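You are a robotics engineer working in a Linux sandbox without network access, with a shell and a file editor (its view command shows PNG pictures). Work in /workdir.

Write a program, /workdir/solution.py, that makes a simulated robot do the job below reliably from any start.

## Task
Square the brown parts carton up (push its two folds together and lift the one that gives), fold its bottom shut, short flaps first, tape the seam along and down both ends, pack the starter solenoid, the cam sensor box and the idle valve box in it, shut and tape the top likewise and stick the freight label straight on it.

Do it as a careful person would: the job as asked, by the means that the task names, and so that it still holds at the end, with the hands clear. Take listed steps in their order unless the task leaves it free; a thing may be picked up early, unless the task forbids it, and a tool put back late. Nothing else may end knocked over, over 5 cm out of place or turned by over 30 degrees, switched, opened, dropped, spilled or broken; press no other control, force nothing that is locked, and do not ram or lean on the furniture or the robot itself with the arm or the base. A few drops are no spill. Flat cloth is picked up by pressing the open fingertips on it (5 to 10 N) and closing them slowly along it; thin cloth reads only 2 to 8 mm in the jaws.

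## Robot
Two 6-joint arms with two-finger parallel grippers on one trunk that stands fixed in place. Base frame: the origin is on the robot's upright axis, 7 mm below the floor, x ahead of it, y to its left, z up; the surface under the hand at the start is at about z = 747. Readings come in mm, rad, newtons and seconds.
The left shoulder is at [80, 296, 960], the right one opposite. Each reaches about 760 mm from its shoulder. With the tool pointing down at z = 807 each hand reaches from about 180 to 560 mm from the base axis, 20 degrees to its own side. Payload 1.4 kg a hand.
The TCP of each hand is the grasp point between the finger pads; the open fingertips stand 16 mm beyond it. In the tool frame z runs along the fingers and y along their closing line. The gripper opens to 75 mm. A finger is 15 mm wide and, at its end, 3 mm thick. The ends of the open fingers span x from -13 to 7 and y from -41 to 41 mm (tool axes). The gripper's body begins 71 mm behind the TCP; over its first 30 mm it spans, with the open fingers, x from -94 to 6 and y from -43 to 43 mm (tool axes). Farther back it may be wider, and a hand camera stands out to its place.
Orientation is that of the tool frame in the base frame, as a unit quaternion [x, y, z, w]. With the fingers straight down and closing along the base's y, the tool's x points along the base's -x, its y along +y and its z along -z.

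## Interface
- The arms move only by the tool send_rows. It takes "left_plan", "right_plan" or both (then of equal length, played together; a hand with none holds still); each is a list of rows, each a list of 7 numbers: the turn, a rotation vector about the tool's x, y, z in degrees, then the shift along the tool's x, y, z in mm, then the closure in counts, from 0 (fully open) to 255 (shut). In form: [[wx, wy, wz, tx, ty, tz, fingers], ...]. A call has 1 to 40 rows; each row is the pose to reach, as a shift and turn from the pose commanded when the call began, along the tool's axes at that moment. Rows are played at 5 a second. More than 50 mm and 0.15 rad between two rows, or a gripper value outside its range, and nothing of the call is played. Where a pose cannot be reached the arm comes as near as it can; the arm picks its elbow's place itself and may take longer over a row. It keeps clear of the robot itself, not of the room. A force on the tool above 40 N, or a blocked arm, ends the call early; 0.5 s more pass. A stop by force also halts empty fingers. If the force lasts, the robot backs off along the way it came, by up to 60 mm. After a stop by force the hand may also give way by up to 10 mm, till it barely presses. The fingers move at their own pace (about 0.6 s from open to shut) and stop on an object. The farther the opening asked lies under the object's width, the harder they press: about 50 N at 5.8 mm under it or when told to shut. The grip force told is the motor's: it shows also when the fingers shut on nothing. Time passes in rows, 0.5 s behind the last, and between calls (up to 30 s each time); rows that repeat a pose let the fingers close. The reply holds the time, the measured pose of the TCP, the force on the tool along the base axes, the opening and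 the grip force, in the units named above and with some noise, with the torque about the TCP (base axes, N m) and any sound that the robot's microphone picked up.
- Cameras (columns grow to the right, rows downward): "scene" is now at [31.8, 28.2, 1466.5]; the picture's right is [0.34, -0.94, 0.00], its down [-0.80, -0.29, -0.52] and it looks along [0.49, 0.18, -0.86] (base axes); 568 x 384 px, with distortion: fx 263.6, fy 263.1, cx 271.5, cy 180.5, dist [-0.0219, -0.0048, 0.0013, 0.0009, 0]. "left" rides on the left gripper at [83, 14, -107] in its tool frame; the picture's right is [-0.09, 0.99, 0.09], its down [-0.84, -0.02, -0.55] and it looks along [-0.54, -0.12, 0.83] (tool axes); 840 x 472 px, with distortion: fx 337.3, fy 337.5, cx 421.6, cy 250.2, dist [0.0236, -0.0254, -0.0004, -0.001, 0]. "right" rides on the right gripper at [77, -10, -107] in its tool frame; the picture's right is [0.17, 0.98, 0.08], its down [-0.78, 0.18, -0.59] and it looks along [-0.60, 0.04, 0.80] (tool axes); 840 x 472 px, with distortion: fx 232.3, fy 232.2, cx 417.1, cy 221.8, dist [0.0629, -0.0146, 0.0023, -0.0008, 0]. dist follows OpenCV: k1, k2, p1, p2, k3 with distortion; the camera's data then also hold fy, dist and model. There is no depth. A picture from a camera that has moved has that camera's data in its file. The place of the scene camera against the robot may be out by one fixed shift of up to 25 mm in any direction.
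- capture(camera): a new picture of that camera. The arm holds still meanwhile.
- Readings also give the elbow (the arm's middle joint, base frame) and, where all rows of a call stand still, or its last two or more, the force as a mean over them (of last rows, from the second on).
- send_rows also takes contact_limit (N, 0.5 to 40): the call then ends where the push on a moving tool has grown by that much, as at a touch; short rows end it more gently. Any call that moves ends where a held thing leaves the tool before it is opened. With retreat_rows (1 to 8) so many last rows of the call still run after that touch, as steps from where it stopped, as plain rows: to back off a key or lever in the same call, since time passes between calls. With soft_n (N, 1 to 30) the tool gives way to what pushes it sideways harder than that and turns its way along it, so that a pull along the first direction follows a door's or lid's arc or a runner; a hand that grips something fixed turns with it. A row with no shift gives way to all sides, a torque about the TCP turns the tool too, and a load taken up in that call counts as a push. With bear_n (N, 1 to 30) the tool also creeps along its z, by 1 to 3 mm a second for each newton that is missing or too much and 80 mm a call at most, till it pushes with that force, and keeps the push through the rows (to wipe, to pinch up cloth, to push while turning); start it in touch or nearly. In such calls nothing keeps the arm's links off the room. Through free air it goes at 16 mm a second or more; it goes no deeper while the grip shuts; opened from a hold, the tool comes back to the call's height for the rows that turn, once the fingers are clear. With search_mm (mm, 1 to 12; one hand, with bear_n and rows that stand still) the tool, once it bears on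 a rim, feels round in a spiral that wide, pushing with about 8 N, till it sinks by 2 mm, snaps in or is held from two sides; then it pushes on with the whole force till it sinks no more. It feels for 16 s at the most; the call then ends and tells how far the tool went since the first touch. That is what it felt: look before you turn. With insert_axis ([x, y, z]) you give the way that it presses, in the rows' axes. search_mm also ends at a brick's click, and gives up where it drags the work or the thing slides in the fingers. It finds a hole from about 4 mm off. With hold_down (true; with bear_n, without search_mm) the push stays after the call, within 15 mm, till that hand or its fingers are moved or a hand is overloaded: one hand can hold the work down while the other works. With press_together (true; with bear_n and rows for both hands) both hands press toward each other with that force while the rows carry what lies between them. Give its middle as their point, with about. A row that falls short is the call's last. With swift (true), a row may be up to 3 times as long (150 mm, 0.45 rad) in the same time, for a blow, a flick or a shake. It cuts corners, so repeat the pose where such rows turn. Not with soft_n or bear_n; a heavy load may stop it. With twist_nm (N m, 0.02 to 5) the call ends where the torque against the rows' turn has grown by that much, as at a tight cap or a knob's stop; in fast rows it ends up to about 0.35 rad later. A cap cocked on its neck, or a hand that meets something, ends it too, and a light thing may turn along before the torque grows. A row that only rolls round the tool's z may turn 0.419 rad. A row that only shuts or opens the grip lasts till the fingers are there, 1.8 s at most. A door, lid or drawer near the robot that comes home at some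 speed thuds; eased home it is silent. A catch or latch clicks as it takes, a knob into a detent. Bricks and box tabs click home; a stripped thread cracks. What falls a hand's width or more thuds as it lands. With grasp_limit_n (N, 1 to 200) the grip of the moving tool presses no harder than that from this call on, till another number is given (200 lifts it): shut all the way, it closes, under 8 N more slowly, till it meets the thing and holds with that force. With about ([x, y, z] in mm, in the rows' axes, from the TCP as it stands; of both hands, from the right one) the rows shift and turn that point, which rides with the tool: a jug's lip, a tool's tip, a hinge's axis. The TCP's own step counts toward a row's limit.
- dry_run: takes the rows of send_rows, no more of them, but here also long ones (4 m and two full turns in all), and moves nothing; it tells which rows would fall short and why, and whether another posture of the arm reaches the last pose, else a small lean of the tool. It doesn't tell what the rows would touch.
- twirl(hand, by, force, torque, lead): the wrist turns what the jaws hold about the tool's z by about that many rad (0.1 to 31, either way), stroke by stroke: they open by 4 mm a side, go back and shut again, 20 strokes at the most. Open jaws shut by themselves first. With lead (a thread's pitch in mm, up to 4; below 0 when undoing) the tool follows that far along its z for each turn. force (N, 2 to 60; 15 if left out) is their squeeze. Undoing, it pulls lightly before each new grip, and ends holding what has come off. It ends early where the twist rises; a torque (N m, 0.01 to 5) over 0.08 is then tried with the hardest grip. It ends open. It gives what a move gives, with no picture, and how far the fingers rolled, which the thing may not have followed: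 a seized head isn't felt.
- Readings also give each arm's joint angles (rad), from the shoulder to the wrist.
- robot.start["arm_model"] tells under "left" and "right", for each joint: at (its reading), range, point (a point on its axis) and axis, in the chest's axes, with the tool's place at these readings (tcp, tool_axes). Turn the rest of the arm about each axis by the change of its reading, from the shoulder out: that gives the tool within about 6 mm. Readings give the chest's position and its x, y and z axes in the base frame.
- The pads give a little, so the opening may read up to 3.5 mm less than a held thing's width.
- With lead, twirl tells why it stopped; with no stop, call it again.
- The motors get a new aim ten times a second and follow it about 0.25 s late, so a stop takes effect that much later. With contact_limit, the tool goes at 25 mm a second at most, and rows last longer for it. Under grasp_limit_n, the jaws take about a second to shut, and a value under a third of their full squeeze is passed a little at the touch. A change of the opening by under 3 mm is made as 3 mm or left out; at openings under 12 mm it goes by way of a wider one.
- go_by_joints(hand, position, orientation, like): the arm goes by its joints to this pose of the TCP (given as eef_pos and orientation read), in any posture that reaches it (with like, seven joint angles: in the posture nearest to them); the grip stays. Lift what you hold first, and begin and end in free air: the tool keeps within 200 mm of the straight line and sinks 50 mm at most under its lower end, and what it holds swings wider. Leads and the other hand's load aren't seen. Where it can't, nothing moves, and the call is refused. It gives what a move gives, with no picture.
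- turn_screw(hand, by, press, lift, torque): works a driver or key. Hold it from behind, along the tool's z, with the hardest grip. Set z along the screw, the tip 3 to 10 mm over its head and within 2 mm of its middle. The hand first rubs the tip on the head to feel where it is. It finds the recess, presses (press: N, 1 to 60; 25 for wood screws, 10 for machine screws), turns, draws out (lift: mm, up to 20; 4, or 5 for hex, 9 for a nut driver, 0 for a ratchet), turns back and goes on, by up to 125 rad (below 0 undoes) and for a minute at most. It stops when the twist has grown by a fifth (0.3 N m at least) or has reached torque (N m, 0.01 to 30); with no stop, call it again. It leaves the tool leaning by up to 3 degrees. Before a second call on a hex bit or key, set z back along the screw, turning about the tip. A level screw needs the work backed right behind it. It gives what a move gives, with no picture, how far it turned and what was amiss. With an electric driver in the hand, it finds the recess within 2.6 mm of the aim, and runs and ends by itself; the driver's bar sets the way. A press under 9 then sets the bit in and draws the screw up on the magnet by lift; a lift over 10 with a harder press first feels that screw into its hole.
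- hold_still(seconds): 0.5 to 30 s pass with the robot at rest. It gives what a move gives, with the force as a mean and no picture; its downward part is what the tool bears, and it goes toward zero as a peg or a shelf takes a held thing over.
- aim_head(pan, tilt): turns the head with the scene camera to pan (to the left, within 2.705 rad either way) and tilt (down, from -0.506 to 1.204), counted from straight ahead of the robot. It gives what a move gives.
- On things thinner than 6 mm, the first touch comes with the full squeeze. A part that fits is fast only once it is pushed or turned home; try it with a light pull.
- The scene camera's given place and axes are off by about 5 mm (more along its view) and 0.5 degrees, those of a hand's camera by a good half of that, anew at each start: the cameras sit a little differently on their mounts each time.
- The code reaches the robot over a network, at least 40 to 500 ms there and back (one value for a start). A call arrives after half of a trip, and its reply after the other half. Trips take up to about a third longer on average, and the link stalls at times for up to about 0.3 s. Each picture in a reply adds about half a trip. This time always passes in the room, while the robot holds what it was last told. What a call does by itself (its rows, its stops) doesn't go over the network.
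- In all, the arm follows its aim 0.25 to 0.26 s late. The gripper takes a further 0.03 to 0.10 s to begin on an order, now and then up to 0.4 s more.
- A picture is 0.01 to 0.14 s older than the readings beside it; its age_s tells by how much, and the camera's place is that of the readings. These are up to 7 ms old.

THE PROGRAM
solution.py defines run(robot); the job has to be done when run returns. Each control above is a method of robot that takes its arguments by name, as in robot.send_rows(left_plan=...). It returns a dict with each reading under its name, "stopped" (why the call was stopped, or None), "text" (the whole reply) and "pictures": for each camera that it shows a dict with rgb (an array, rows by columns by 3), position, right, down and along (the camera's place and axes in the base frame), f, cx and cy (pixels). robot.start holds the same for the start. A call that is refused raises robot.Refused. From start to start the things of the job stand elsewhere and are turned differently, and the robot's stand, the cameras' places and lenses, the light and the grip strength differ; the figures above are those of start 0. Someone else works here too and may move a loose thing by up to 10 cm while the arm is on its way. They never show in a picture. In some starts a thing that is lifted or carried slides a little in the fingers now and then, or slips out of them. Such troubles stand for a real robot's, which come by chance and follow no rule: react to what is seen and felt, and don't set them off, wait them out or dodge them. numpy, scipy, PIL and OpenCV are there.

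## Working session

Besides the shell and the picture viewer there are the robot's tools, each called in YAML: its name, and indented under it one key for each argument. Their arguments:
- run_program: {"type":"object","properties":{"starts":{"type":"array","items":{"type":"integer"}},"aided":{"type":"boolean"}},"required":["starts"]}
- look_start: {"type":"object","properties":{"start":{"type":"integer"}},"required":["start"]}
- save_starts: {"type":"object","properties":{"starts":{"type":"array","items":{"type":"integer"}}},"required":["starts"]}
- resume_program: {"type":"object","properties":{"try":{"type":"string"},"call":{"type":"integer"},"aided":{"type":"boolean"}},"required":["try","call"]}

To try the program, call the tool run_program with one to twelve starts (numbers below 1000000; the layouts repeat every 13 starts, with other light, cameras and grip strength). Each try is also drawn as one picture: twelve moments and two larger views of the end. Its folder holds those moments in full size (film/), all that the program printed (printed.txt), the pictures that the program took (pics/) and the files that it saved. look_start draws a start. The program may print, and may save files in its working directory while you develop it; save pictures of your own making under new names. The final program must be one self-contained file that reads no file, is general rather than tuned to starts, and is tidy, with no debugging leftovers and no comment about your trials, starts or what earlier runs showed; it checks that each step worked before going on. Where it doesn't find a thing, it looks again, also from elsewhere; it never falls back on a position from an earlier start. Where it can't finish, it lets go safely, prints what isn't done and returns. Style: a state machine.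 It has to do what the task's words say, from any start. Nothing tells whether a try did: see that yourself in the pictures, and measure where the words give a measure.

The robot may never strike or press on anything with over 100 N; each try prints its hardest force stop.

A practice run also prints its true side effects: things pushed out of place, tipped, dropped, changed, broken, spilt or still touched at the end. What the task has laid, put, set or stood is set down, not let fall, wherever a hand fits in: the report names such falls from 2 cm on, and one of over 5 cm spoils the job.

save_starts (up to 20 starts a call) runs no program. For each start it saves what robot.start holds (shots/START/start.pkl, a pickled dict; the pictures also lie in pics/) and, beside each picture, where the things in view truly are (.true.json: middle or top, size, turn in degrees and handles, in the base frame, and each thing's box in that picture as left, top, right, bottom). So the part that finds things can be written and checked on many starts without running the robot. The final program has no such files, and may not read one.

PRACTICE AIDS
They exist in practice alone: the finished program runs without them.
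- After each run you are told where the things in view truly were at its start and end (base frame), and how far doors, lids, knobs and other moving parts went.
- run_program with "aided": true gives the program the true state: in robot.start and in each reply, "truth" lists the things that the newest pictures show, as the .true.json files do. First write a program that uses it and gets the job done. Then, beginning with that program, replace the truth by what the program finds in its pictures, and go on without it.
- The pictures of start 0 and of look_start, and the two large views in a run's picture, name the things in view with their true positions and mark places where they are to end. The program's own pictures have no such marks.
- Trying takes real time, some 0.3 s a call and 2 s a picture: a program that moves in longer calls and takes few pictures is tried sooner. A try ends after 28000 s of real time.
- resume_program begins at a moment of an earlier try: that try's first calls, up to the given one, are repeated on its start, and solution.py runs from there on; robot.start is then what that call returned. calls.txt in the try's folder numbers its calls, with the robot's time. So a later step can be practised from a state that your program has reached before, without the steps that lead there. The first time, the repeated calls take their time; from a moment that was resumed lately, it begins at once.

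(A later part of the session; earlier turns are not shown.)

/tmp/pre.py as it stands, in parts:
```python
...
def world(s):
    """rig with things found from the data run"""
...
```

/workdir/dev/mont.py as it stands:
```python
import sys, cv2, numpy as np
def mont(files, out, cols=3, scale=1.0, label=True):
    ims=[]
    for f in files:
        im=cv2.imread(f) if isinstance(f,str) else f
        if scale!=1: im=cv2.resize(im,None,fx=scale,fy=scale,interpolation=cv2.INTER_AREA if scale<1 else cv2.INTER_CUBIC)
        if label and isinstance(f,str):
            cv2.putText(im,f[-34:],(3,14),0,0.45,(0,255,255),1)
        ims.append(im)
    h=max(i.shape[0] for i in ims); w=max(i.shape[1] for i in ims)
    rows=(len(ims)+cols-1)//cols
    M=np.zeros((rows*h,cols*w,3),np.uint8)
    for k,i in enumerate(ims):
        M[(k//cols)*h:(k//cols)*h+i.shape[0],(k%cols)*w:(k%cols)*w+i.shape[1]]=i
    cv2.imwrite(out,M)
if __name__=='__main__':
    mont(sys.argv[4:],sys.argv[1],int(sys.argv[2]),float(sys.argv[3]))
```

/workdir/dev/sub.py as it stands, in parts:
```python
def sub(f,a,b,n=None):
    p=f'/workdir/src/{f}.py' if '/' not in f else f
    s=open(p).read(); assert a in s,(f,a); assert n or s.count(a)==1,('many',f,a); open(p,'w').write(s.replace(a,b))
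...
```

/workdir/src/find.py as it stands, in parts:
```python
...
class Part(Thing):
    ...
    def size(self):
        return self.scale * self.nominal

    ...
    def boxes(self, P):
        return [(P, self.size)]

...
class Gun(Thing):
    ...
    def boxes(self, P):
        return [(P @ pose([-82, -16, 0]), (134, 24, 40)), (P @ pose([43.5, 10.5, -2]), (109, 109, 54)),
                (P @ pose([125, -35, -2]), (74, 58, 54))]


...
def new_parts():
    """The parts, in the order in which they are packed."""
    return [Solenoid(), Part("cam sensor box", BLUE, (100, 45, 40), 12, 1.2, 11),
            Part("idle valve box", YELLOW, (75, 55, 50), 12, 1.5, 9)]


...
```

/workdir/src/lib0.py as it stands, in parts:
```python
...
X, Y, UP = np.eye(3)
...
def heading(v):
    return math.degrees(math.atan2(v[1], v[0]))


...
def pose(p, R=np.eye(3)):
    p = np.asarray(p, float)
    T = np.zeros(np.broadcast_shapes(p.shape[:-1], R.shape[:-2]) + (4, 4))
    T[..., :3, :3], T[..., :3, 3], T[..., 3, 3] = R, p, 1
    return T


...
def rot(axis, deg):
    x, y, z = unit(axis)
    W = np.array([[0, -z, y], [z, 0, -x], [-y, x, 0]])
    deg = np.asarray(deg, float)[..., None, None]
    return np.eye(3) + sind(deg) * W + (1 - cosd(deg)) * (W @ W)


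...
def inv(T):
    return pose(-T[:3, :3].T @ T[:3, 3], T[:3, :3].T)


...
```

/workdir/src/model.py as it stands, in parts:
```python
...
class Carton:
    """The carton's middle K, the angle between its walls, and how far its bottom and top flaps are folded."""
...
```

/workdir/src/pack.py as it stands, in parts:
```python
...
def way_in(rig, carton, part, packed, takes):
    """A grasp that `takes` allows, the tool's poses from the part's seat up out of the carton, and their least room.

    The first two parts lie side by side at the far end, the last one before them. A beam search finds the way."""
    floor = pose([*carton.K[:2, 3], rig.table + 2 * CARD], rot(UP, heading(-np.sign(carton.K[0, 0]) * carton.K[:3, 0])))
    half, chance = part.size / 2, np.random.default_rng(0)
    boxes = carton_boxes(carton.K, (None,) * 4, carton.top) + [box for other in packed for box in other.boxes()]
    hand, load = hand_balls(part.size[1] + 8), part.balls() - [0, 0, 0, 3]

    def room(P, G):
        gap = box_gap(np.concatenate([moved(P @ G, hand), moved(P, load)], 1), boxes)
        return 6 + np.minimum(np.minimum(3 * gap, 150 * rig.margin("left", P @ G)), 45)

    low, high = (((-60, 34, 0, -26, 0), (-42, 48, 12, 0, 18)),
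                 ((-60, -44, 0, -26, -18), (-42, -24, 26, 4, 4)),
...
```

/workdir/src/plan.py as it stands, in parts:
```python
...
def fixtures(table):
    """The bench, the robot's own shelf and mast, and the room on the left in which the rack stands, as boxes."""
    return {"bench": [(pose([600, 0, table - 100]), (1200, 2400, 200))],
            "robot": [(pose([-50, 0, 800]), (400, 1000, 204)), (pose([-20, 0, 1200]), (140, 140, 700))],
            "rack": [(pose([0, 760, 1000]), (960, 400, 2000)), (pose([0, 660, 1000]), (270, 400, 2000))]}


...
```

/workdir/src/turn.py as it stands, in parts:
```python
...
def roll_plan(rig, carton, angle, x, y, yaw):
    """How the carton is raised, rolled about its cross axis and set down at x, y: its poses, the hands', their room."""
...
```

```bash
cd /workdir && for f in dev/devlib.py dev/fake.py dev/pre.py dev/sub.py dev/e46.py dev/e3[4-9].py dev/e4[0-3].py dev/build.py b last; do echo "#### $f"; cat $f; done; sed -n 55,87p dev/clamp.py
```

```text
#### dev/devlib.py
import pickle, base64, copy
np.set_printoptions(precision=1,suppress=True,linewidth=170)
class Spy:
    """counts calls, keeps the newest truth"""
    def __init__(s,robot,n=0):
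        s.r=robot; s.n=n; s.start=robot.start; s.Refused=robot.Refused; s.truth={}; s.fresh=set(); s.eat(robot.start); s.pics=[]
    def eat(s,r):
        s.fresh=set()
        for t in r.get('truth') or []:
            k=t['name'].replace('brown parts carton ','').replace('brown parts ',''); s.truth[k]=t; s.fresh.add(k)
    def __getattr__(s,name):
        def f(**k):
            r=getattr(s.r,name)(**k); s.n+=1; s.eat(r)
            if r.get('stopped'): log('STOP',s.n,r['stopped'])
            if name!='dry_run':
                ex=[l for l in r['text'].split('\n') if not l.startswith(('left_','right_','chest','head pan','clock','taken','stops so far','stopped in','heard: rip','heard: snap')) and 'joints allow' not in l]
                if ex: log('NOTE',s.n,ex)
            return r
        return f
def log(*a):
    with open('log.txt','a') as f: print(*a,file=f)
def angles(sp):
    ab=lambda k:''.join(w[0] for w in k.split()[:2])
    c=sp.truth.get('carton') if 'carton' in sp.fresh else None
    w=[(180-sp.truth[k]['now'] if k[0]=='b' else sp.truth[k]['now']) for k in sorted(sp.fresh) if k.endswith('wall')]
    return (f"W={w[-1]:.1f} " if w else '')+' '.join(f"{ab(k)}={sp.truth[k]['now']:.0f}" for k in sorted(sp.fresh,key=lambda k:k.split()[::-1]) if k.endswith('flap') and abs(sp.truth[k]['now'])>1.5)+(f" |{vec(*c['centre']).astype(int)} y{c['yaw']:.0f} t{c['tilt']}" if c else '')
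def checkpoint(name,rig,**more):
    r=copy.copy(rig); r.robot=None; r.reading={k:v for k,v in r.reading.items() if k!='pictures'}
    pickle.dump(dict(n=rig.robot.n,rig={**r.__dict__,'arms':{h:a.__dict__ for h,a in r.arms.items()}},more=more,truth=rig.robot.truth),open(f'ck_{name}.pkl','wb')); log('checkpoint',name,rig.robot.n)
def restore(robot):
    d=pickle.loads(base64.b64decode(CK)); rig=Rig.__new__(Rig); rig.__dict__.update(d['rig']); rig.robot=Spy(robot,d['n']); globals()['RIG']=rig; rig.robot.truth={**d['truth'],**rig.robot.truth}
    for h in HANDS:
        a=Arm.__new__(Arm); a.load=np.zeros(6); a.lead=np.zeros(6); a.take(); a.__dict__.update(d['rig']['arms'][h]); rig.arms[h]=a
    if not getattr(rig,'room',None):
        rig.room=fixtures(rig.table)
        for k,t in rig.robot.truth.items():
            if 'size' in t and 'centre' in t and k not in ('carton','freight label'): rig.room[k]=[(pose(vec(*t['centre'])+[11,-2,2],rot(UP,t['yaw'])),t['size'])]
        rig.room['leaflet']=[(pose([760,-260,850]),(60,420,260))]
    return rig,d['more']
def snap(rig,name,cam='scene'):
    v=rig.look(cam); cv2.imwrite(f's_{rig.robot.n:03d}_{name}.png',v.rgb[...,::-1]); pickle.dump({k:x for k,x in v.__dict__.items() if k!='rgb'},open(f's_{rig.robot.n:03d}_{name}.pkl','wb')); return v
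def I(a): return '['+' '.join(str(int(round(x))) for x in a)+']'
def state(rig,tag,hands=HANDS):
    log(rig.robot.n,tag,*[f"{h[0]}{I(rig.tool(h)[:3,3])} d{I((rig.tool(h)-rig.aim(h))[:3,3])} r{I(np.degrees(rotvec(rig.tool(h)[:3,:3]@rig.aim(h)[:3,:3].T)))} F{I(rig.force(h))}"+(f" o{rig.opening(h):.1f}" if 0.4<rig.opening(h)<74 else '') for h in hands],angles(rig.robot))
def viewpose(rig,hand,target,dist,along=(0,0,-1),floor=None):
    mount=rig.arms[hand].mount[:3,3]; best=None; along=unit(along)
    B=frame(along,[0.3,1,0.1]); q0=rig.joints(hand)
    for t in (0,8,16,24,32,42):
        for a in range(0,360,45) if t else (0,):
            d=B@rot(UP,a)@rot([1,0,0],t)@UP
            for r in range(0,360,15):
                R=frame(d,B[:,1])@rot(UP,r)@rot([0,1,0],17)
                T=pose(target-dist*d-R@mount,R); q,m=rig.arms[hand].joints(T)
                if m>0.08 and apply(T,[0,0,16])[2]>(floor or rig.table+80):
                    s=t-10*min(m,.4)+2*np.abs(q-q0).max()
                    if best is None or s<best[0]: best=(s,T)
    return best[1]
def run(robot):
    import traceback
    try: main(robot)
    except Exception as e: log(' < '.join(f'{f.name}:{f.line[:70]}' for f in traceback.extract_tb(e.__traceback__)[:0:-1]),repr(e))
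def overlay(view,solids,scale=2,col=(0,255,255)):
    im=cv2.resize(view.rgb[...,::-1],None,fx=scale,fy=scale,interpolation=cv2.INTER_CUBIC)
    for p in view.project(np.concatenate(solids)[:,0]): cv2.circle(im,tuple(np.round((p+.5)*scale-.5).astype(int).tolist()),0,col,-1)
    return im
def ck(name,rig,carton,tints,**more): checkpoint(name,rig,carton=carton.__dict__,tints=tints,**more)
def back(robot):
    rig,m=restore(robot); c=Carton(np.eye(4)); c.__dict__.update(m['carton']); return rig,c,m['tints'],m
def true_gun(rig):
    rig.look(); t=rig.robot.truth['red tape gun']; return pose([t['centre'][0]+13,t['centre'][1],rig.table+29],rot(UP,t['yaw']))
def setarm(rig,h,key,grip=None):
    T,load=key; a=rig.arms[h]; q=a.joints(T)[0]; a.lead=a.lead_for(q,load); a.load=load; a.command=fk(h,q+a.lead)
    if grip is not None: a.grip=grip
#### dev/fake.py
"""dry run of solution.py on an ideal robot: catches crashes and unreachable poses"""
import os,pickle,sys
G={'__name__':'s'}; exec(compile(open('/workdir/solution.py').read(),'/workdir/solution.py','exec'),G); globals().update(G)
os.makedirs('/tmp/fake',exist_ok=True); os.chdir('/tmp/fake'); os.system('rm -f *; touch log.txt')
class Fake:
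    class Refused(Exception): pass
    def __init__(s):
        d=pickle.loads(base64.b64decode(CK)); s.start=pickle.load(open('/workdir/shots/8/start.pkl','rb')); s.T={h:d['rig']['arms'][h]['command'] for h in HANDS}; s.o={h:75 for h in HANDS}; s.rows=0
    def rep(s,**k):
        r=dict(stopped=None,text='heard: rip',clock=s.rows/5); rig=G.get('RIG'); T={h:fk(h,ik(h,s.T[h])[0]-rig.arms[h].lead) for h in HANDS}
        for h in HANDS: r.update({h+'_eef_pos':T[h][:3,3],h+'_orientation':Rot.from_matrix(T[h][:3,:3]).as_quat(),h+'_ft_force':[0,9,0],h+'_moment':[0,0,0],h+'_opening':s.o[h],h+'_grip_force':0})
        return r
    hold_still=aim_head=rep
    def capture(s,camera): return dict(pictures=s.start['pictures'],text='clock')
    def send_rows(s,**k):
        for h in HANDS:
            T0=s.T[h]
            for r in k.get(h+'_plan',[]):
                T=T0@small_pose(np.r_[r[3:6],r[:3]]); D=inv(s.T[h])@T
                assert np.linalg.norm(D[:3,3])<50 and np.linalg.norm(rotvec(D[:3,:3]))<.15,'row too long'
                s.T[h]=T; s.o[h]=max(21,75*(1-r[6]/255))
        s.rows+=3+len(k.get('left_plan') or k['right_plan']); return s.rep()
G['state']=lambda *a,**k:None
G['fit_carton']=lambda maps,c,**k:(c,1.0)
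f=Fake(); run(f); t=open('log.txt').read(); print('fake:',t.strip()[-700:],f.rows/5,'s')
#### dev/pre.py
import os,json,glob,sys,time
for _f in 'src/lib0 src/vis0 src/rig src/calib src/model src/plan src/see src/find src/fold src/tape src/turn src/pack dev/devlib'.split(): exec(compile(open(f'/workdir/{_f}.py').read(),f'/workdir/{_f}.py','exec'))
exec(open('/workdir/dev/off.py').read().split('import json,glob,sys,os,time')[1])
def athand(rig,hv,h):
    a=rig.arms[h]; Tt=hv.T@inv(small_pose(a.error[12:]))@inv(a.mount); Tr=fk(h,a.joints(Tt)[0])
    rig.reading.update({h+'_eef_pos':Tr[:3,3],h+'_orientation':Rot.from_matrix(Tr[:3,:3]).as_quat()})
def world(s):
    """rig with things found from the data run"""
    f=f'/tmp/world{s}.pkl'; rig,_=loadrig(f'runs/078_start{s}/ck_cal.pkl'); rig.room=fixtures(rig.table); rig.things={}
    p=np.concatenate(pickle.load(open('/workdir/dev/inl.pkl','rb'))[s]); p=p[cKDTree(p).query_ball_point(p,35,return_length=True)>=5][:,:2]+rig.scene_error[:2]; rig.outline=cv2.convexHull(p.astype(np.float32))
    v=loadsnap(glob.glob(f'runs/078_start{s}/s_*_m.png')[0]); rig.look=lambda camera='scene':v; sight=survey(rig); rig.card=BROWN
    ths=[Leaflet(),Gun(),Feeder()]+new_parts()[::-1]
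    for t in ths[:2]: seek(rig,t,*sight)
    c=opened(rig,(450,-90,-97),2); relook(rig,c)
    for t in ths[2:]: seek(rig,t,*sight)
    return rig,c
LS=[0,1,2,3,4,5,6,7,9,10,11,12]
park=lambda *a:None
#### dev/sub.py
def sub(f,a,b,n=None):
    p=f'/workdir/src/{f}.py' if '/' not in f else f
    s=open(p).read(); assert a in s,(f,a); assert n or s.count(a)==1,('many',f,a); open(p,'w').write(s.replace(a,b))
def between(f,a,b,new):
    p=f'/workdir/src/{f}.py' if '/' not in f else f
    s=open(p).read(); i=s.index(a); j=s.index(b,i+1) if b else len(s); open(p,'w').write(s[:i]+new+s[j:])
#### dev/e46.py
def main(robot):
    rig=Rig(Spy(robot)); globals()['RIG']=rig
    rig.swing(left=PARK,right=PARK); rig.robot.aim_head(pan=-0.1,tilt=1.05); snap(rig,'raw'); m=calibrate(rig); log({h:(len(x),round(max(x),1)) for h,x in m.items()},rig.table,rig.scene_error)
    rig.room=fixtures(rig.table)
    rig.robot.aim_head(pan=-0.7,tilt=1.0); snap(rig,'r')
    rig.robot.aim_head(pan=-0.1,tilt=1.05); snap(rig,'m')
    checkpoint('cal',rig); T=dict(rig.robot.truth)
    for k,t in T.items():
        if 'size' in t and 'centre' in t and k not in ('carton','freight label'): rig.room[k]=[(pose([t['centre'][0]+7,t['centre'][1],rig.table+t['size'][2]/2],rot(UP,t['yaw'])),t['size'])]
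    for k,h,up in (('starter solenoid','left',120),('cam sensor box','left',120),('idle valve box','left',120),('red tape gun','right',150)):
        if k not in T: continue
        R=attitudes(-UP,24,12,30); W=pose(vec(*T[k]['centre'][:2],rig.table+up),R)[:,None]
        try: _,w=handiest(rig,W,75,25,'x',-10*R[:,2,2],[h],()); travel(rig,h,w[0],rest=3); snap(rig,k[:3],h)
        except Failed as e: log(k,e)
    park(rig); rig.robot.aim_head(pan=2.5,tilt=-0.4)
#### dev/e34.py
def main(robot):
    rig,c,tints,m=back(robot)
    Ks,ways,r=max((roll_plan(rig,c,a,355,-112,0) for a in (180,-180)),key=lambda p:p[2]); log('roll',r)
    roll_over(rig,c,Ks,ways); relook(rig,c,tints); ck('up',rig,c,tints,**{k:m[k] for k in 'ABG'})
#### dev/e35.py
def main(robot):
    rig,c,tints,m=back(robot)
    for sl,op,tw in ((32,70,20),(32,70,10),(32,70,15),(32,0,-7),(32,0,-5),(32,0,-3),(32,0,0),(32,0,3),(32,0,6),(32,0,9)):
        T={}; P={}; W={h:wall(c.K,1 if SIDE[h]*c.K[1,1]>0 else 3)@pose([2,0,5]) for h in HANDS}
        for h in HANDS:
            opts=[(rot(X,r)@rot(Y,-tw)@frame(-X,f*UP)@rot(Y,g*sl),TIP-f*op/2*Y) for f in (1,-1) for g in (1,-1) for r in ((0,) if op else (-30,30))]
            o=np.array([W[h]@tip_at(np.zeros(3),R,p) for R,p in opts])
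            sp=leeway(rig,h,np.stack([o,pose(-20*UP)@o],1),('carton','arm'),op); T[h]=o[np.argmax(sp)]; P[h]=opts[np.argmax(sp)][1]
        if min(rig.margin(h,pose(e*W[h][:3,0])@T[h]) for h in HANDS for e in (0,40))<0: log('skip',tw); continue
        off={h:pose(18*W[h][:3,0])@T[h] for h in HANDS}
        for h in HANDS: travel(rig,h,off[h],closure(op),rest=0)
        k=lambda h,d:pushing(T[h],-8*W[h][:3,0]-d*UP,apply(T[h],P[h]))
        rig.move(speed=70,**{h:[T[h],k(h,0)] for h in HANDS}); out=[]
        for d in (2,4):
            rig.move(speed=60,rest=6,**{h:k(h,d) for h in HANDS}); out.append(I([(apply(rig.tool(h),P[h])-apply(T[h],P[h]))[2] for h in HANDS]))
        log(sl,op,tw,*[I(100*W[h][:3,0]@rig.tool(h)[:3,:3]) for h in HANDS],*out,'Fz',vec(*[rig.force(h)[2] for h in HANDS]),'depth',vec(*[apply(inv(W[h])@rig.tool(h),P[h])[0] for h in HANDS]))
        if tw==20: snap(rig,'a','right'); snap(rig,'a','left')
        rig.move(speed=70,**{h:[k(h,0),T[h],pose(40*W[h][:3,0])@T[h]] for h in HANDS})
        if tw in (15,-3,3): park(rig); relook(rig,c,tints)
#### dev/e36.py
def main(robot):
    rig,c,tints,m=back(robot)
    Ks=rolled(rig,c,90,370,-140,-5); ways,_=clamp_ways(rig,Ks); G={h:inv(Ks[0])@ways[h][1] for h in HANDS}
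    for h in HANDS: travel(rig,h,ways[h][0],closure(68),rest=0)
    P={h:TIP-34*np.sign(ways[h][0][2,1])*Y for h in HANDS}; fix={h:np.zeros(3) for h in HANDS}
    log([I(100*SIDE[h]*np.sign(c.K[1,1])*G[h][1,:3]) for h in HANDS])
    def key(h,K,w=1.3,f=6):
        T=pose(fix[h])@K@G[h]; return pushing(T,-f*SIDE[h]*np.sign(K[1,1])*K[:3,1]+w*UP,apply(T,P[h]))
    rig.move(speed=70,**{h:[ways[h][1],key(h,Ks[0],0)] for h in HANDS})
    ax=c.K[:3,1]*np.sign(c.K[1,1])
    for up,a in ((15,0),(30,0),(45,0),(62,0),(62,9),(62,18),(62,30),(62,45),(60,60),(45,75),(15,90)):
        K=pose(c.K[:3,3]+up*UP-a/3*X,rot(ax,a)@c.K[:3,:3])
        rig.move(speed=60,**{h:key(h,K) for h in HANDS}); rig.look(); t=rig.robot.truth
        e={h:apply(rig.tool(h),P[h])-apply(K@G[h],P[h]) for h in HANDS}; d=(e['left']-e['right'])/2; d-=ax*(d@ax)
        fix['left']-=0.4*d; fix['right']+=0.4*d
        log(up,a,*[I(apply(rig.tool(h),P[h]))+I(e[h])+I(rig.force(h)) for h in HANDS],*[I(t[k]['centre']) for k in ('carton','back wall','front bottom flap') if k in rig.robot.fresh])
        if up>40 and t['carton']['centre'][2]<866: return
#### dev/e37.py
def mkparts(): return [Part('idle valve box',(75,55,50),12,1.5,13),Part('cam sensor box',(100,45,40),12,1.2,11),Part('starter solenoid',(98,46,46),30,4,18)]
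def main(robot):
    rig,c,tints,m=back(robot); packed=[]
    for p in mkparts():
        t=rig.robot.truth[p.name]; p.size=vec(*t['size']); p.size[1]-=4*(p.weight>3); p.P=pose([t['centre'][0]+14,t['centre'][1]-3,rig.table+p.size[2]/2],rot(UP,t['yaw']))
        G,way,room=way_in(rig,c,p,packed,lambda G:pick_room(rig,p,p.P,G)[0]); way=list(way); P=pick_room(rig,p,p.P,G[None])[1][0]; log(p.name,round(room))
        if room<0: return
        travel(rig,'left',pose(70*UP)@P@G,OPEN,rest=3); snap(rig,'over','left')
        if not pick_up(rig,p,P,G) and not hasattr(robot,'T'): return
        travel(rig,'left',way[-1]); rig.move(speed=70,rest=2,left=way[-2::-1]); state(rig,'in',['left'])
        let_go(rig,p); rig.move(speed=90,left=way[1:]); T=way[0]@inv(G); p.P=pose([*T[:2,3],rig.table+7+p.size[2]/2],rot(UP,heading(T[:3,0]))); packed.append(p)
        park(rig); relook(rig,c,tints)
    ck('packed',rig,c,tints,**{k:m[k] for k in 'ABG'})
#### dev/e38.py
HOLD=[12,1]
def main(robot):
    rig,c,tints,m=back(robot); keep={k:m[k] for k in 'ABG'}
    tow(rig,c,upright(rig,490,-100,-40)); relook(rig,c,tints)
    for s in (0,2):
        bend(rig,c,-1,[s]); relook(rig,c,tints); push_down(rig,c,s); relook(rig,c,tints)
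    ck('topshort',rig,c,tints,**keep)
    s=latch(rig,c); relook(rig,c,tints,top=(0,5,0,5))
    bend(rig,c,-1,[4-s],(78,70,62)); relook(rig,c,tints,top=(0,5,0,5)); ck('toplong',rig,c,tints,**keep)
#### dev/e39.py
def main(robot):
    rig,c,tints,m=back(robot); keep={k:m[k] for k in 'ABG'}
    tow(rig,c,upright(rig,440,-90,-90)); relook(rig,c,tints); ck('prelatch',rig,c,tints,**keep)
    s=latch(rig,c); relook(rig,c,tints,top=(0,5,0,5)); ck('latched',rig,c,tints,**keep)
    tow(rig,c,upright(rig,500,-100,-40)); relook(rig,c,tints,top=(0,5,0,5))
    bend(rig,c,-1,[4-s],(78,70,62)); relook(rig,c,tints,top=(0,5,0,5)); ck('toplong',rig,c,tints,**keep)
#### dev/e40.py
def main(robot):
    rig,c,tints,m=back(robot); keep={k:m[k] for k in 'ABG'}; G=m['G']; B=m['B']
    goal=upright(rig,500,-100,-40)
    for k in range(4):
        if apart(c.K,goal)<22: break
        tow(rig,c,goal,tints); relook(rig,c,tints,top=(0,5,0,5))
    bend(rig,c,-1,[3],(78,70,62)); relook(rig,c,tints,top=(0,5,0,5)); ck('toplong',rig,c,tints,**keep)
    S=seam(rig,c,-1); log('room',I(stroke_room(rig,S,G)),steadying(rig,S,G)[1])
    B=true_gun(rig); G0=gun_grasp(-32,8,1); snap(rig,'gun')
    travel(rig,'right',pose(60*UP)@B@G0,closure(55),rest=3); snap(rig,'gun','right')
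    lift_gun(rig,B,G0); rig.move(right=pose(80*UP)@B@G0,rest=3); snap(rig,'held','right'); ck('topgun',rig,c,tints,**{**keep,'B':B})
    st=Stroke(rig,S,G); st.shut_flaps(); c.top[:]=90; rig.room['carton']=c.boxes(); snap(rig,'s'); state(rig,'shut')
    st.up_the_far_end(); snap(rig,'s'); st.along_the_seam(); snap(rig,'s'); st.down_the_near_end(); log('broken',st.broken)
    travel(rig,'right',pose(50*UP)@B@G0); drop_gun(rig,B,G0)
    travel(rig,'right',viewpose(rig,'right',apply(S,[-135,0,-20]),300,S[:3,:3]@vec(.6,-.4,-.7)),OPEN,rest=3); snap(rig,'w','right')
    park(rig); relook(rig,c,tints)
    ck('toptaped',rig,c,tints,**{**keep,'B':B})
#### dev/e41.py
def main(robot):
    rig,c,tints,m=back(robot); keep={k:m[k] for k in 'ABG'}; G=m['G']; B=m['B']; G0=gun_grasp(-32,8,1)
    for s in (1,3):
        push_down(rig,c,-1,s); relook(rig,c,tints,top=(0,5,0,5))
    S=seam(rig,c,-1); B=true_gun(rig)
    lift_gun(rig,B,G0); rig.move(right=pose(80*UP)@B@G0,rest=3); ck('topgun',rig,c,tints,**{**keep,'B':B})
    st=Stroke(rig,S,G); st.shut_flaps(); c.top[:]=90; rig.room['carton']=c.boxes(); snap(rig,'s'); state(rig,'shut')
    st.up_the_far_end(); snap(rig,'s'); st.along_the_seam(); snap(rig,'s'); st.down_the_near_end(); log('broken',st.broken)
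    travel(rig,'right',pose(50*UP)@B@G0); drop_gun(rig,B,G0)
    travel(rig,'right',viewpose(rig,'right',apply(S,[-135,0,-20]),300,S[:3,:3]@vec(.6,-.4,-.7)),OPEN,rest=3); snap(rig,'w','right')
    park(rig); relook(rig,c,tints)
    ck('toptaped',rig,c,tints,**{**keep,'B':B})
#### dev/e42.py
def main(robot):
    rig,c,tints,m=back(robot); keep={k:m[k] for k in 'ABG'}; G=m['G']; B=m['B']; G0=gun_grasp(-32,8,1)
    S=seam(rig,c,-1)
    st=Stroke(rig,S,G); st.shut_flaps(); c.top[:]=90; rig.room['carton']=c.boxes()
    st.up_the_far_end(); st.along_the_seam()
    play=rig.play
    def spy(*a,**k):
        r=play(*a,**k); h=rig.heard; snap(rig,'x'); t=rig.robot.truth; log(rig.robot.n,[(n[:5],t[n]['centre'][:2]) for n in ('carton','left wall','back wall') if n in rig.robot.fresh]); return r
    rig.play=spy
    st.down_the_near_end()
    travel(rig,'right',pose(50*UP)@B@G0); del rig.play; drop_gun(rig,B,G0)
    park(rig); relook(rig,c,tints)
    ck('toptaped',rig,c,tints,**{**keep,'B':B})
    L=pose([563,134,810],rot(UP,21))
    travel(rig,'left',viewpose(rig,'left',apply(L,[-40,0,0]),200,L[:3,:3]@vec(.2,-1,-.15),floor=rig.table+45),OPEN,rest=3); snap(rig,'w','left')
    travel(rig,'left',viewpose(rig,'left',apply(L,[-20,0,0]),200,L[:3,:3]@vec(.6,0,-1)),OPEN,rest=3); snap(rig,'w','left')
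#### dev/e43.py
def main(robot):
    rig,c,tints,m=back(robot); keep={k:m[k] for k in 'ABG'}
    L=pose([561,136,rig.table+76],rot(UP,21)); rig.room['label feeder']=feeder_boxes(L)
    G=tip_at(vec(15-57,0,0),rot(Y,15)@frame(X,UP),TIP)
    def rep(tag):
        snap(rig,'w'); t=rig.robot.truth['freight label']; state(rig,(tag,rig.heard,t['centre'],t['yaw'],t['tilt']),['left'])
    travel(rig,'left',L@pose(-35*X)@G,closure(24),rest=0)
    rig.move(speed=50,rest=2,left=L@G); rep('at')
    rig.grip(left=SHUT); rep('shut'); snap(rig,'v','left')
    for d in (12,30,70):
        rig.move(speed=40,rest=2,left=L@pose(d*UP)@G); rep(d)
    snap(rig,'v','left'); ck('label',rig,c,tints,L=L,GL=G,**keep)
#### dev/build.py
import sys,base64,os,pickle
# build.py experiment.py [checkpoint.pkl]
parts=[p for p in 'lib0 vis0 rig calib model plan see job gun clamp pack top label find'.split() if os.path.exists(f'/workdir/dev/{p}.py')]
src='\n\n'.join(open(f'/workdir/dev/{p}.py').read() for p in parts+['devlib'])
if len(sys.argv)>2:
    b=open(sys.argv[2],'rb').read(); src+='\nCK=%r\n'%base64.b64encode(b).decode(); print('call',pickle.loads(b)['n'])
open('/workdir/solution.py','w').write(src+'\n\n'+'\n'.join(open(f).read() for f in sys.argv[1].split(',')))
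#### b
#!/bin/bash
cd /workdir; python3 dev/build.py "$@" && [ -n "$2" ] && python3 dev/fake.py
#### last
#!/bin/bash
# last [cols scale]: log of the newest run, and its snaps as /tmp/m.jpg
rm -f /tmp/m.jpg; d=$(ls -d /workdir/runs/* | tail -1); echo $d; cat $d/log.txt
ls $d/s_*.png >/dev/null 2>&1 && python3 /workdir/dev/mont.py /tmp/m.jpg ${1:-2} ${2:-1} $d/s_*.png
    rig.move(speed=70, **{h: [ways[h][1], keys[h][0]] for h in HANDS})
    for a in range(1, len(Ks), 2):
        rig.move(speed=110, **{h: keys[h][a:a + 2] for h in HANDS}); rep(min(a + 2, len(Ks)))
    rig.move(speed=50, **{h: list(ways[h][-2:]) for h in HANDS})
    carton.K = Ks[-1]
    rig.room["carton"] = carton.boxes()
    park(rig)


def upright(rig, x, y, yaw):
    return pose([x, y, rig.table + HEIGHT / 2 + 2], rot(UP, yaw) @ rot(X, 180))


def drag(rig, carton, goal, down=7.0):
    """Slides the shut carton over the bench by the open fingertips on its top."""
    R = np.array([rot(UP, roll) @ rot(Y, tilt) @ frame(-UP, Y) for roll in range(0, 360, 15) for tilt in range(-30, 31, 10)])
    tools = tip_at((HEIGHT / 2 + 2) * UP, R, TIP)
    level = [pose(K[:3, 3], rot(UP, heading(K[:3, 0]))) for K in (carton.K, goal)]
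    frames = np.array([blend(*level, s) for s in np.linspace(0, 1, 5)])
    ways = frames[None] @ tools[:, None]
    spare = {h: np.minimum(leeway(rig, h, ways, ("carton", "arm"), 75), 30) - 20 * R[:, 2, 2] - 20 for h in HANDS}
    hand = max(HANDS, key=lambda h: spare[h].max())
    if spare[hand].max() <= 0:
        raise Failed("the carton's top is out of reach")
    way, up = ways[np.argmax(spare[hand])], pose(35 * UP); log('drag', hand, spare[hand].max(), way[0][:3, 2])
    ahead = 0.25 * (down + 1.5) * unit(goal[:3, 3] - carton.K[:3, 3])
    travel(rig, hand, up @ way[0], OPEN, rest=0)
    rig.move(speed=80, rest=2, **{hand: [way[0], pushing(way[0], -down * UP)]
                                  + [pushing(T, ahead - down * UP) for T in way[1:]]}); state(rig, 'dragged', [hand])
    rig.move(speed=80, **{hand: [way[-1], up @ way[-1]]})
    carton.K = goal
    rig.room["carton"] = carton.boxes()
    park(rig, hand)
```

View /workdir/start0/pics/000_scene.png

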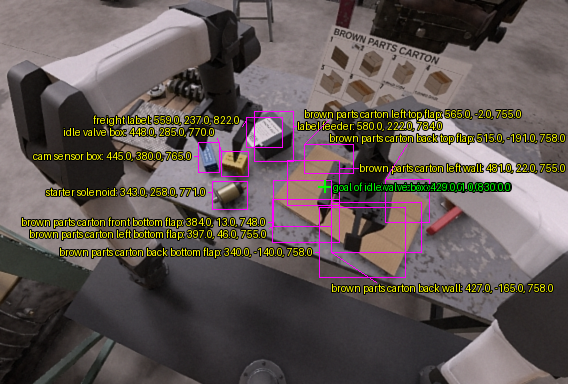

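```bash
cd /workdir && cat dev/off.py; cat /tmp/c.py; ls runs | tail -30; cat runs/064*/log.txt | tail -20; cat runs/066*/log.txt | tail -40
```

```text
import os
for _f in [p for p in 'lib0 vis0 rig calib model plan see job gun clamp pack top label find devlib'.split() if os.path.exists(f'/workdir/dev/{p}.py')]: exec(compile(open(f'/workdir/dev/{_f}.py').read(),f'/workdir/dev/{_f}.py','exec'))
import json,glob,sys,os,time
sys.path.insert(0,'/workdir/dev')
from mont import mont
os.system('rm -f /tmp/m.jpg')
def loadpic(f):
    d=json.load(open(f[:-4]+'.json')); d['rgb']=cv2.imread(f)[...,::-1]; return d
def load(f): return View(loadpic(f))
def loadsnap(f):
    v=View.__new__(View); v.__dict__.update(pickle.load(open(f[:-4]+'.pkl','rb'))); v.rgb=cv2.imread(f)[...,::-1].copy(); return v
def loadrig(f):
    global CK
    class R: start={}; Refused=None
    CK=base64.b64encode(open(f,'rb').read()); return restore(R)
def loadck(f):
    rig,m=loadrig(f); c=Carton(np.eye(4)); c.__dict__.update(m['carton']); return rig,c,m['tints'],m
LAY=pickle.load(open('/workdir/dev/lay.pkl','rb'))
def layroom(rig,L,names=('starter solenoid','cam sensor box','idle valve box','label feeder','red tape gun')):
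    rig.room=fixtures(rig.table)
    for k in names:
        if k not in LAY[L]: continue
        t=LAY[L][k]; x,y=t['centre'][:2]
        if k=='red tape gun': rig.room['gun']=gun_boxes(pose([x+7,y,rig.table+29],rot(UP,t['yaw'])))
        else: rig.room[k]=[(pose([x+7,y,rig.table+t['size'][2]/2],rot(UP,t['yaw'])),t['size'])]
exec(open('/tmp/pre.py').read())
rig,c=world(2); g=rig.things['gun']; rig.room['carton']=[]; g.lay(rig,pose([228,-475,g.P[2,3]],rot(UP,2)))
G,r=gun_grasp_for(rig,g,[g.P]); print('at A',r,G[:3,3],G[:3,2],G[:3,0])
for y in (-570,-510,-450,-390):
    print(y,[ (x,w,I([taping_grasp_room(rig,P),on_bench(rig,x,y),footing(rig,g.boxes(P),('gun',)),gun_grasp_for(rig,g,[g.P,P])[1]])) for x in (280,340,400) for w in (30,48) for P in [pose([x,y,g.P[2,3]],rot(UP,w))]])
rig,c=world(11); rig.room=fixtures(rig.table)
for a in rig.arms.values(): a.error=0*a.error
def up(x,y,yaw): return pose([x,y,rig.table+52.5],rot(UP,yaw)@rot(X,180))
for x,y,yaw in [(355,-112,0),(390,-112,0),(390,-150,0),(420,-112,0),(390,-60,0),(390,-112,-20),(420,-100,-40),(450,-100,-40),(490,-100,-40),(420,-40,-40)]:
    c=Carton(up(x,y,yaw),90,(90,)*4); packed=[]; o=[]; t0=time.time()
    for p in new_parts():
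        p.scale=1.04; G,way,room=way_in(rig,c,p,packed,lambda G:np.full(len(G),99.)); T=way[0]@inv(G); p.P=pose([*T[:2,3],rig.table+7+p.size[2]/2],rot(UP,heading(T[:3,0]))); packed.append(p); o.append((round(room),round(np.degrees(np.arcsin(G[0,2])))))
    print(x,y,yaw,o,round(time.time()-t0,1))
059_start8
060_start8
061_start8
062_start8
063_start8
064_start8
066_start8
067_start8
068_start8
069_start8
070_start8
071_start8
072_start8
073_start8
074_start8
075_start8
076_start8
077_start8
078_start0
078_start1
078_start10
078_start11
078_start12
078_start2
078_start3
078_start4
078_start5
078_start6
078_start7
078_start9
roll 10.611336551523326
3 [2 0 4][2 5 -3] [-1 2 3][-1 -5 -1] [396 -147 907] [396 -63 907]
5 [1 -1 3][0 6 -1] [1 1 2][0 -5 0] [387 -139 917] [370 -55 881]
7 [2 -2 6][0 6 -1] [0 1 1][0 -6 0] [378 -131 865] [345 -47 846]
9 [6 -2 9][1 6 1] [0 1 0][0 -4 -1] [369 -124 872] [334 -37 875]
11 [-1 0 1][0 7 -1] [-1 0 4][-1 -5 -1] [360 -116 833] [322 -31 845]
13 [-4 1 -2][0 5 0] [1 1 1][0 -4 0] [355 -112 787] [329 -28 793]
seen [351 -111 787] 1 moved [-4 1 0] 90 [90 90 90 90] [0 0 0 0] 0.71  |[334 -26 785] y1 t90
checkpoint up 259
way [3 19 41 50 46 51 47 50 51 51 51 51 51 51 51] [69 -3 28] [-0.1 -0.2 -1.   0.1 -0.3 -0.9]
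idle valve box 3
263 gripped l[424 141 769] d[-1 0 -1] r[0 0 0] F[0 0 0] o53.4 W=89.9 bb=90 fb=90 lb=90 rb=90 |[334 -26 785] y1 t90
264 lifted l[423 141 825] d[-1 0 -5] r[0 0 0] F[1 0 -3] o53.4 W=89.9 bb=90 fb=90 lb=90 rb=90 |[334 -26 785] y1 t90
267 in l[276 -114 796] d[0 -8 15] r[-2 1 1] F[2 -3 3] o53.4 W=89.9 bb=90 fb=90 lb=90 rb=90 |[334 -27 785] y1 t90
268 down l[274 -114 795] d[-2 -8 14] r[-2 1 1] F[0 -1 4] o53.4 W=89.9 bb=90 fb=90 lb=90 rb=90 |[333 -27 785] y1 t90
seen [350 -111 787] 1 moved [-1 -1 0] 90 [90 90 90 90] [0 0 0 0] 0.7  |[334 -27 785] y1 t90
way [14 12 15 17 20 25 34 38 41 46 51 51 51 51 51] [-43 -41 24] [ 0.3  0.2 -0.9  0.6 -0.1 -0.8]
cam sensor box 12
277 gripped l[318 142 761] d[-1 1 -1] r[0 0 0] F[0 1 0] o43.2 W=89.9 bb=90 fb=90 lb=90 rb=90 |[334 -27 785] y1 t90
278 lifted l[317 141 820] d[-2 1 -3] r[0 0 0] F[0 0 -2] o43.2 W=89.9 bb=90 fb=90 lb=90 rb=90 |[334 -27 785] y1 t90
281 in l[386 -77 779] d[1 -6 6] r[-1 -1 0] F[-1 1 -1] o43.2 W=89.9 bb=90 fb=90 lb=90 rb=90 |[334 -27 785] y1 t90
282 down l[386 -78 778] d[1 -7 5] r[-1 -1 0] F[-1 1 -1] o43.2 W=89.9 bb=90 fb=90 lb=90 rb=90 |[334 -27 785] y1 t90
seen [350 -111 787] 1 moved [0 0 0] 90 [90 90 90 90] [0 0 0 0] 0.72  |[334 -27 785] y1 t90
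way [18 24 24 28 35 46 51 51 51 51 51 51 51 51 51] [-26 33 27] [ 0.1 -0.2 -1.   0.3 -0.4 -0.9]
starter solenoid 18
291 gripped l[329 270 763] d[-2 0 1] r[0 0 0] F[0 0 0] o42.3 W=89.9 fb=90 lb=90 rb=90 |[334 -27 785] y1 t90
292 lifted l[328 268 819] d[-3 -1 -3] r[0 1 0] F[0 0 -5] o42.3 W=89.9 fb=90 lb=90 rb=90 |[334 -27 785] y1 t90
295 in l[366 -143 780] d[-1 0 7] r[0 0 0] F[-2 3 -2] o42.3 W=89.9 bb=90 fb=90 lb=90 rb=90 |[334 -27 785] y1 t90
296 down l[366 -142 779] d[0 0 5] r[0 0 0] F[0 0 3] o42.3 W=89.9 bb=90 fb=90 lb=90 rb=90 |[334 -27 785] y1 t90
seen [349 -111 787] 1 moved [0 0 0] 90 [90 90 90 90] [0 0 0 0] 0.71  |[334 -27 785] y1 t90
checkpoint packed 301
```

```bash
cd /workdir && python3 - <<'E'
exec(open('dev/sub.py').read())
sub('pack','for box in other.boxes()]','for box in other.boxes(other.P)]')
E
cat > /tmp/c.py <<'E'
exec(open('/workdir/dev/pre.py').read())
rig,c=world(11); rig.room=fixtures(rig.table)
for a in rig.arms.values(): a.error=0*a.error
def up(x,y,yaw): return pose([x,y,rig.table+52.5],rot(UP,yaw)@rot(X,180))
for x,y,yaw in [(355,-112,0),(390,-112,0),(390,-150,0),(420,-112,0),(390,-60,0),(390,-112,-20),(420,-100,-40),(450,-100,-40),(490,-100,-40),(420,-40,-40),(440,-60,-20)]:
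    c=Carton(up(x,y,yaw),90,(90,)*4); packed=[]; o=[]; t0=time.time()
    for p in new_parts():
        p.scale=1.04; G,way,room=way_in(rig,c,p,packed,lambda G:np.full(len(G),99.)); T=way[0]@inv(G); p.P=pose([*T[:2,3],rig.table+7+p.size[2]/2],rot(UP,heading(T[:3,0]))); packed.append(p); o.append((round(room),round(np.degrees(np.arcsin(G[0,2])))))
    print(x,y,yaw,o,round(time.time()-t0,1))
E
python3 /tmp/c.py
```

```text
355 -112 0 [(15, -24), (13, -25), (24, 22)] 4.4
390 -112 0 [(15, -24), (8, -26), (8, 10)] 4.4
390 -150 0 [(14, -25), (8, -26), (8, 10)] 4.4
420 -112 0 [(15, -24), (8, -26), (8, 10)] 4.4
390 -60 0 [(15, -24), (13, -15), (24, 22)] 4.4
390 -112 -20 [(15, -24), (14, -25), (8, 10)] 4.4
420 -100 -40 [(13, -26), (13, -26), (6, 7)] 4.3
450 -100 -40 [(5, -26), (0, -26), (-13, 7)] 4.3
490 -100 -40 [(-26, -25), (-26, -26), (-60, 7)] 4.4
420 -40 -40 [(15, -23), (16, -17), (8, 10)] 4.5
440 -60 -20 [(15, -24), (13, -25), (8, 10)] 4.5
```

```bash
cd /workdir && cat > /tmp/c.py <<'E'
exec(open('/workdir/dev/pre.py').read())
rig,c=world(11); rig.room=fixtures(rig.table)
for a in rig.arms.values(): a.error=0*a.error
def st(x,y,yaw): return pose([x,y,rig.table+130.5],rot(UP,yaw))
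for a,b in [((390,-160,0),(355,-112,0)),((390,-160,0),(390,-112,0)),((420,-160,0),(390,-112,0)),((420,-110,0),(400,-80,0)),((440,-110,0),(420,-80,0)),((400,-60,0),(400,-60,0)),((420,-110,-15),(400,-80,-15)),((420,-160,-15),(400,-112,-15)),((450,-130,-20),(420,-100,-20)),((390,-110,0),(390,-110,0)),((360,-110,0),(360,-110,0)),((360,-30,0),(360,-30,0)),((400,-10,0),(400,-10,0))]:
    c=Carton(st(*a),90,(90,)*4); t0=time.time()
    print(a,b,[round(roll_plan(rig,c,w,*b)[2]) for w in (180,-180)],round(time.time()-t0,1))
E
python3 /tmp/c.py; cat runs/06[0-3]*/log.txt | cut -c1-170 | tail -50
```

```text
(390, -160, 0) (355, -112, 0) [10, 18] 0.2
(390, -160, 0) (390, -112, 0) [10, 18] 0.2
(420, -160, 0) (390, -112, 0) [13, 18] 0.2
(420, -110, 0) (400, -80, 0) [14, 19] 0.2
(440, -110, 0) (420, -80, 0) [20, 20] 0.2
(400, -60, 0) (400, -60, 0) [26, 23] 0.2
(420, -110, -15) (400, -80, -15) [21, 16] 0.2
(420, -160, -15) (400, -112, -15) [19, 12] 0.2
(450, -130, -20) (420, -100, -20) [18, 10] 0.2
(390, -110, 0) (390, -110, 0) [11, 16] 0.2
(360, -110, 0) (360, -110, 0) [13, 16] 0.3
(360, -30, 0) (360, -30, 0) [17, 17] 0.3
(400, -10, 0) (400, -10, 0) [25, 24] 0.2
32 70 20 [-49 37 -79] [-50 -34 -79] [0 0] [-14 0] Fz [2.5 4.6] depth [ 3.2 -0.1]
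32 70 10 [-52 17 -84] [-53 -18 -83] [2 1] [1 1] Fz [5.2 4.8] depth [2.3 2.4]
32 70 15 [-51 26 -82] [-52 -26 -81] [1 1] [0 1] Fz [4.9 3.7] depth [1.7 2.1]
seen [413 -151 865] 173 moved [12 0 0] 90 [90 90 90 90] [0 0 0 0] 0.69  |[408 -69 864] y174 t90
32 0 -7 [53 12 -84] [-53 12 -84] [3 1] [2 1] Fz [4.7 4.7] depth [1.8 1.6]
32 0 -5 [53 9 -84] [-53 9 -84] [4 1] [3 0] Fz [4.6 4.5] depth [1.5 1.8]
32 0 -3 [53 6 -85] [-53 6 -84] [3 2] [2 2] Fz [6.  4.6] depth [1.4 1.7]
seen [422 -151 865] 171 moved [9 1 0] 90 [90 90 90 90] [0 0 0 0] 0.74  |[419 -68 864] y172 t90
32 0 0 [53 0 -85] [-53 1 -85] [3 3] [2 3] Fz [5.7 5.1] depth [1.3 1.8]
32 0 3 [54 -11 -84] [-55 -7 -83] [-15 -5] [-37 -12] Fz [ 0.1 -0.1] depth [ 3.6 -1.7]
seen [425 -148 865] 170 moved [3 3 0] 90 [90 90 90 90] [0 0 0 0] 0.78  |[424 -65 864] y170 t90
32 0 6 [54 -15 -83] [-54 -12 -83] [-17 -5] [-38 -12] Fz [-0.4  0.8] depth [ 1.9 -0.5]
32 0 9 [-55 18 -81] [-55 -18 -82] [-10 -7] [-23 -13] Fz [0.6 0.3] depth [4.4 1.5]
roll 29.37077563664088 [ 0.5 -0.9 -0.2] [ 0.7  0.7 -0.2]
squeezed [1 3 1][-1 10 2] [1 -2 1][-1 -10 0] W=89.9 bb=90 fb=90 rb=90 |[401 -67 864] y174 t90
2 [1 3 -8][1 7 -2] [2 -1 3][0 -8 -2] W=89.9 bb=90 fb=90 rb=90 |[400 -65 868] y175 t86
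5 [-4 2 -4][-1 8 0] [4 -3 1][0 -7 0] W=89.9 bb=90 fb=90 rb=90 |[360 -60 864] y177 t90
7 [13 1 55][-2 15 9] [22 -4 47][-3 -15 13] W=89.9 bb=90 fb=90 rb=90 bt=-3 |[361 -53 864] y176 t90
8 [15 3 69][1 18 12] [23 -2 60][-5 -17 16] W=89.9 bb=90 fb=90 lb=90 rb=90 bt=-4 |[363 -51 864] y176 t90
seen [393 -139 851] 160 moved [23 1 0] 90 [90 90 90 90] [0 0 0 0] 0.5  |[363 -54 864] y176 t90
0 [411 -65 856][1 3 2][1 14 1] [393 -236 856][1 -2 2][-1 -14 0] ['[401 -67 864]', '[382 -230 864]', '[396 -107 915]'] []
1 [412 -65 874][1 3 -5][2 13 -3] [395 -235 884][4 -1 5][-1 -12 0] ['[401 -66 880]', '[385 -229 891]', '[398 -103 933]'] []
1 [412 -65 874][1 3 -5][2 13 -2] [395 -235 884][4 -1 5][-1 -13 0] ['[401 -66 880]', '[385 -229 891]', '[398 -103 933]'] []
1.5 [406 -64 887][0 3 -5][0 13 -2] [390 -234 899][3 -1 7][-2 -13 0] ['[397 -65 893]', '[381 -227 905]', '[402 -103 945]'] []
2 [397 -62 895][-4 3 -12][0 12 -2] [385 -231 918][2 0 11][0 -12 1] ['[388 -65 884]', '[375 -226 909]', '[395 -98 939]'] []
2.5 [381 -60 891][-15 4 -23][0 11 -3] [383 -227 931][4 4 18][0 -12 2] ['[368 -67 862]', '[368 -227 896]', '[368 -96 919]'] []
['[-58 19 -79]', '[-58 -19 -79]']
15 0 [415 -64 871][4 4 1][2 9 -2] [394 -236 872][3 -2 2][-1 -8 -1] [403 -67 878] [384 -229 880] [398 -107 929]
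30 0 [416 -64 886][6 4 1][2 7 -1] [394 -236 886][3 -2 2][-1 -8 -1] [405 -67 893] [384 -229 894] [400 -107 944]
45 0 [416 -64 901][5 4 2][2 8 0] [395 -236 901][3 -2 2][-2 -7 -1] [404 -67 909] [384 -229 909] [400 -107 959]
62 0 [415 -63 918][5 5 2][1 7 -2] [394 -235 917][2 -2 1][-1 -7 -1] [404 -67 925] [383 -229 925] [399 -107 976]
62 9 [406 -64 911][0 3 -5][0 8 -2] [391 -236 920][4 -3 4][-1 -8 0] [396 -66 918] [382 -229 926] [402 -105 969]
62 18 [389 -82 931][-12 -15 14][0 0 -1] [375 -220 924][-7 14 7][-1 0 0] [373 -72 864] [358 -235 864] [369 -113 914]
```

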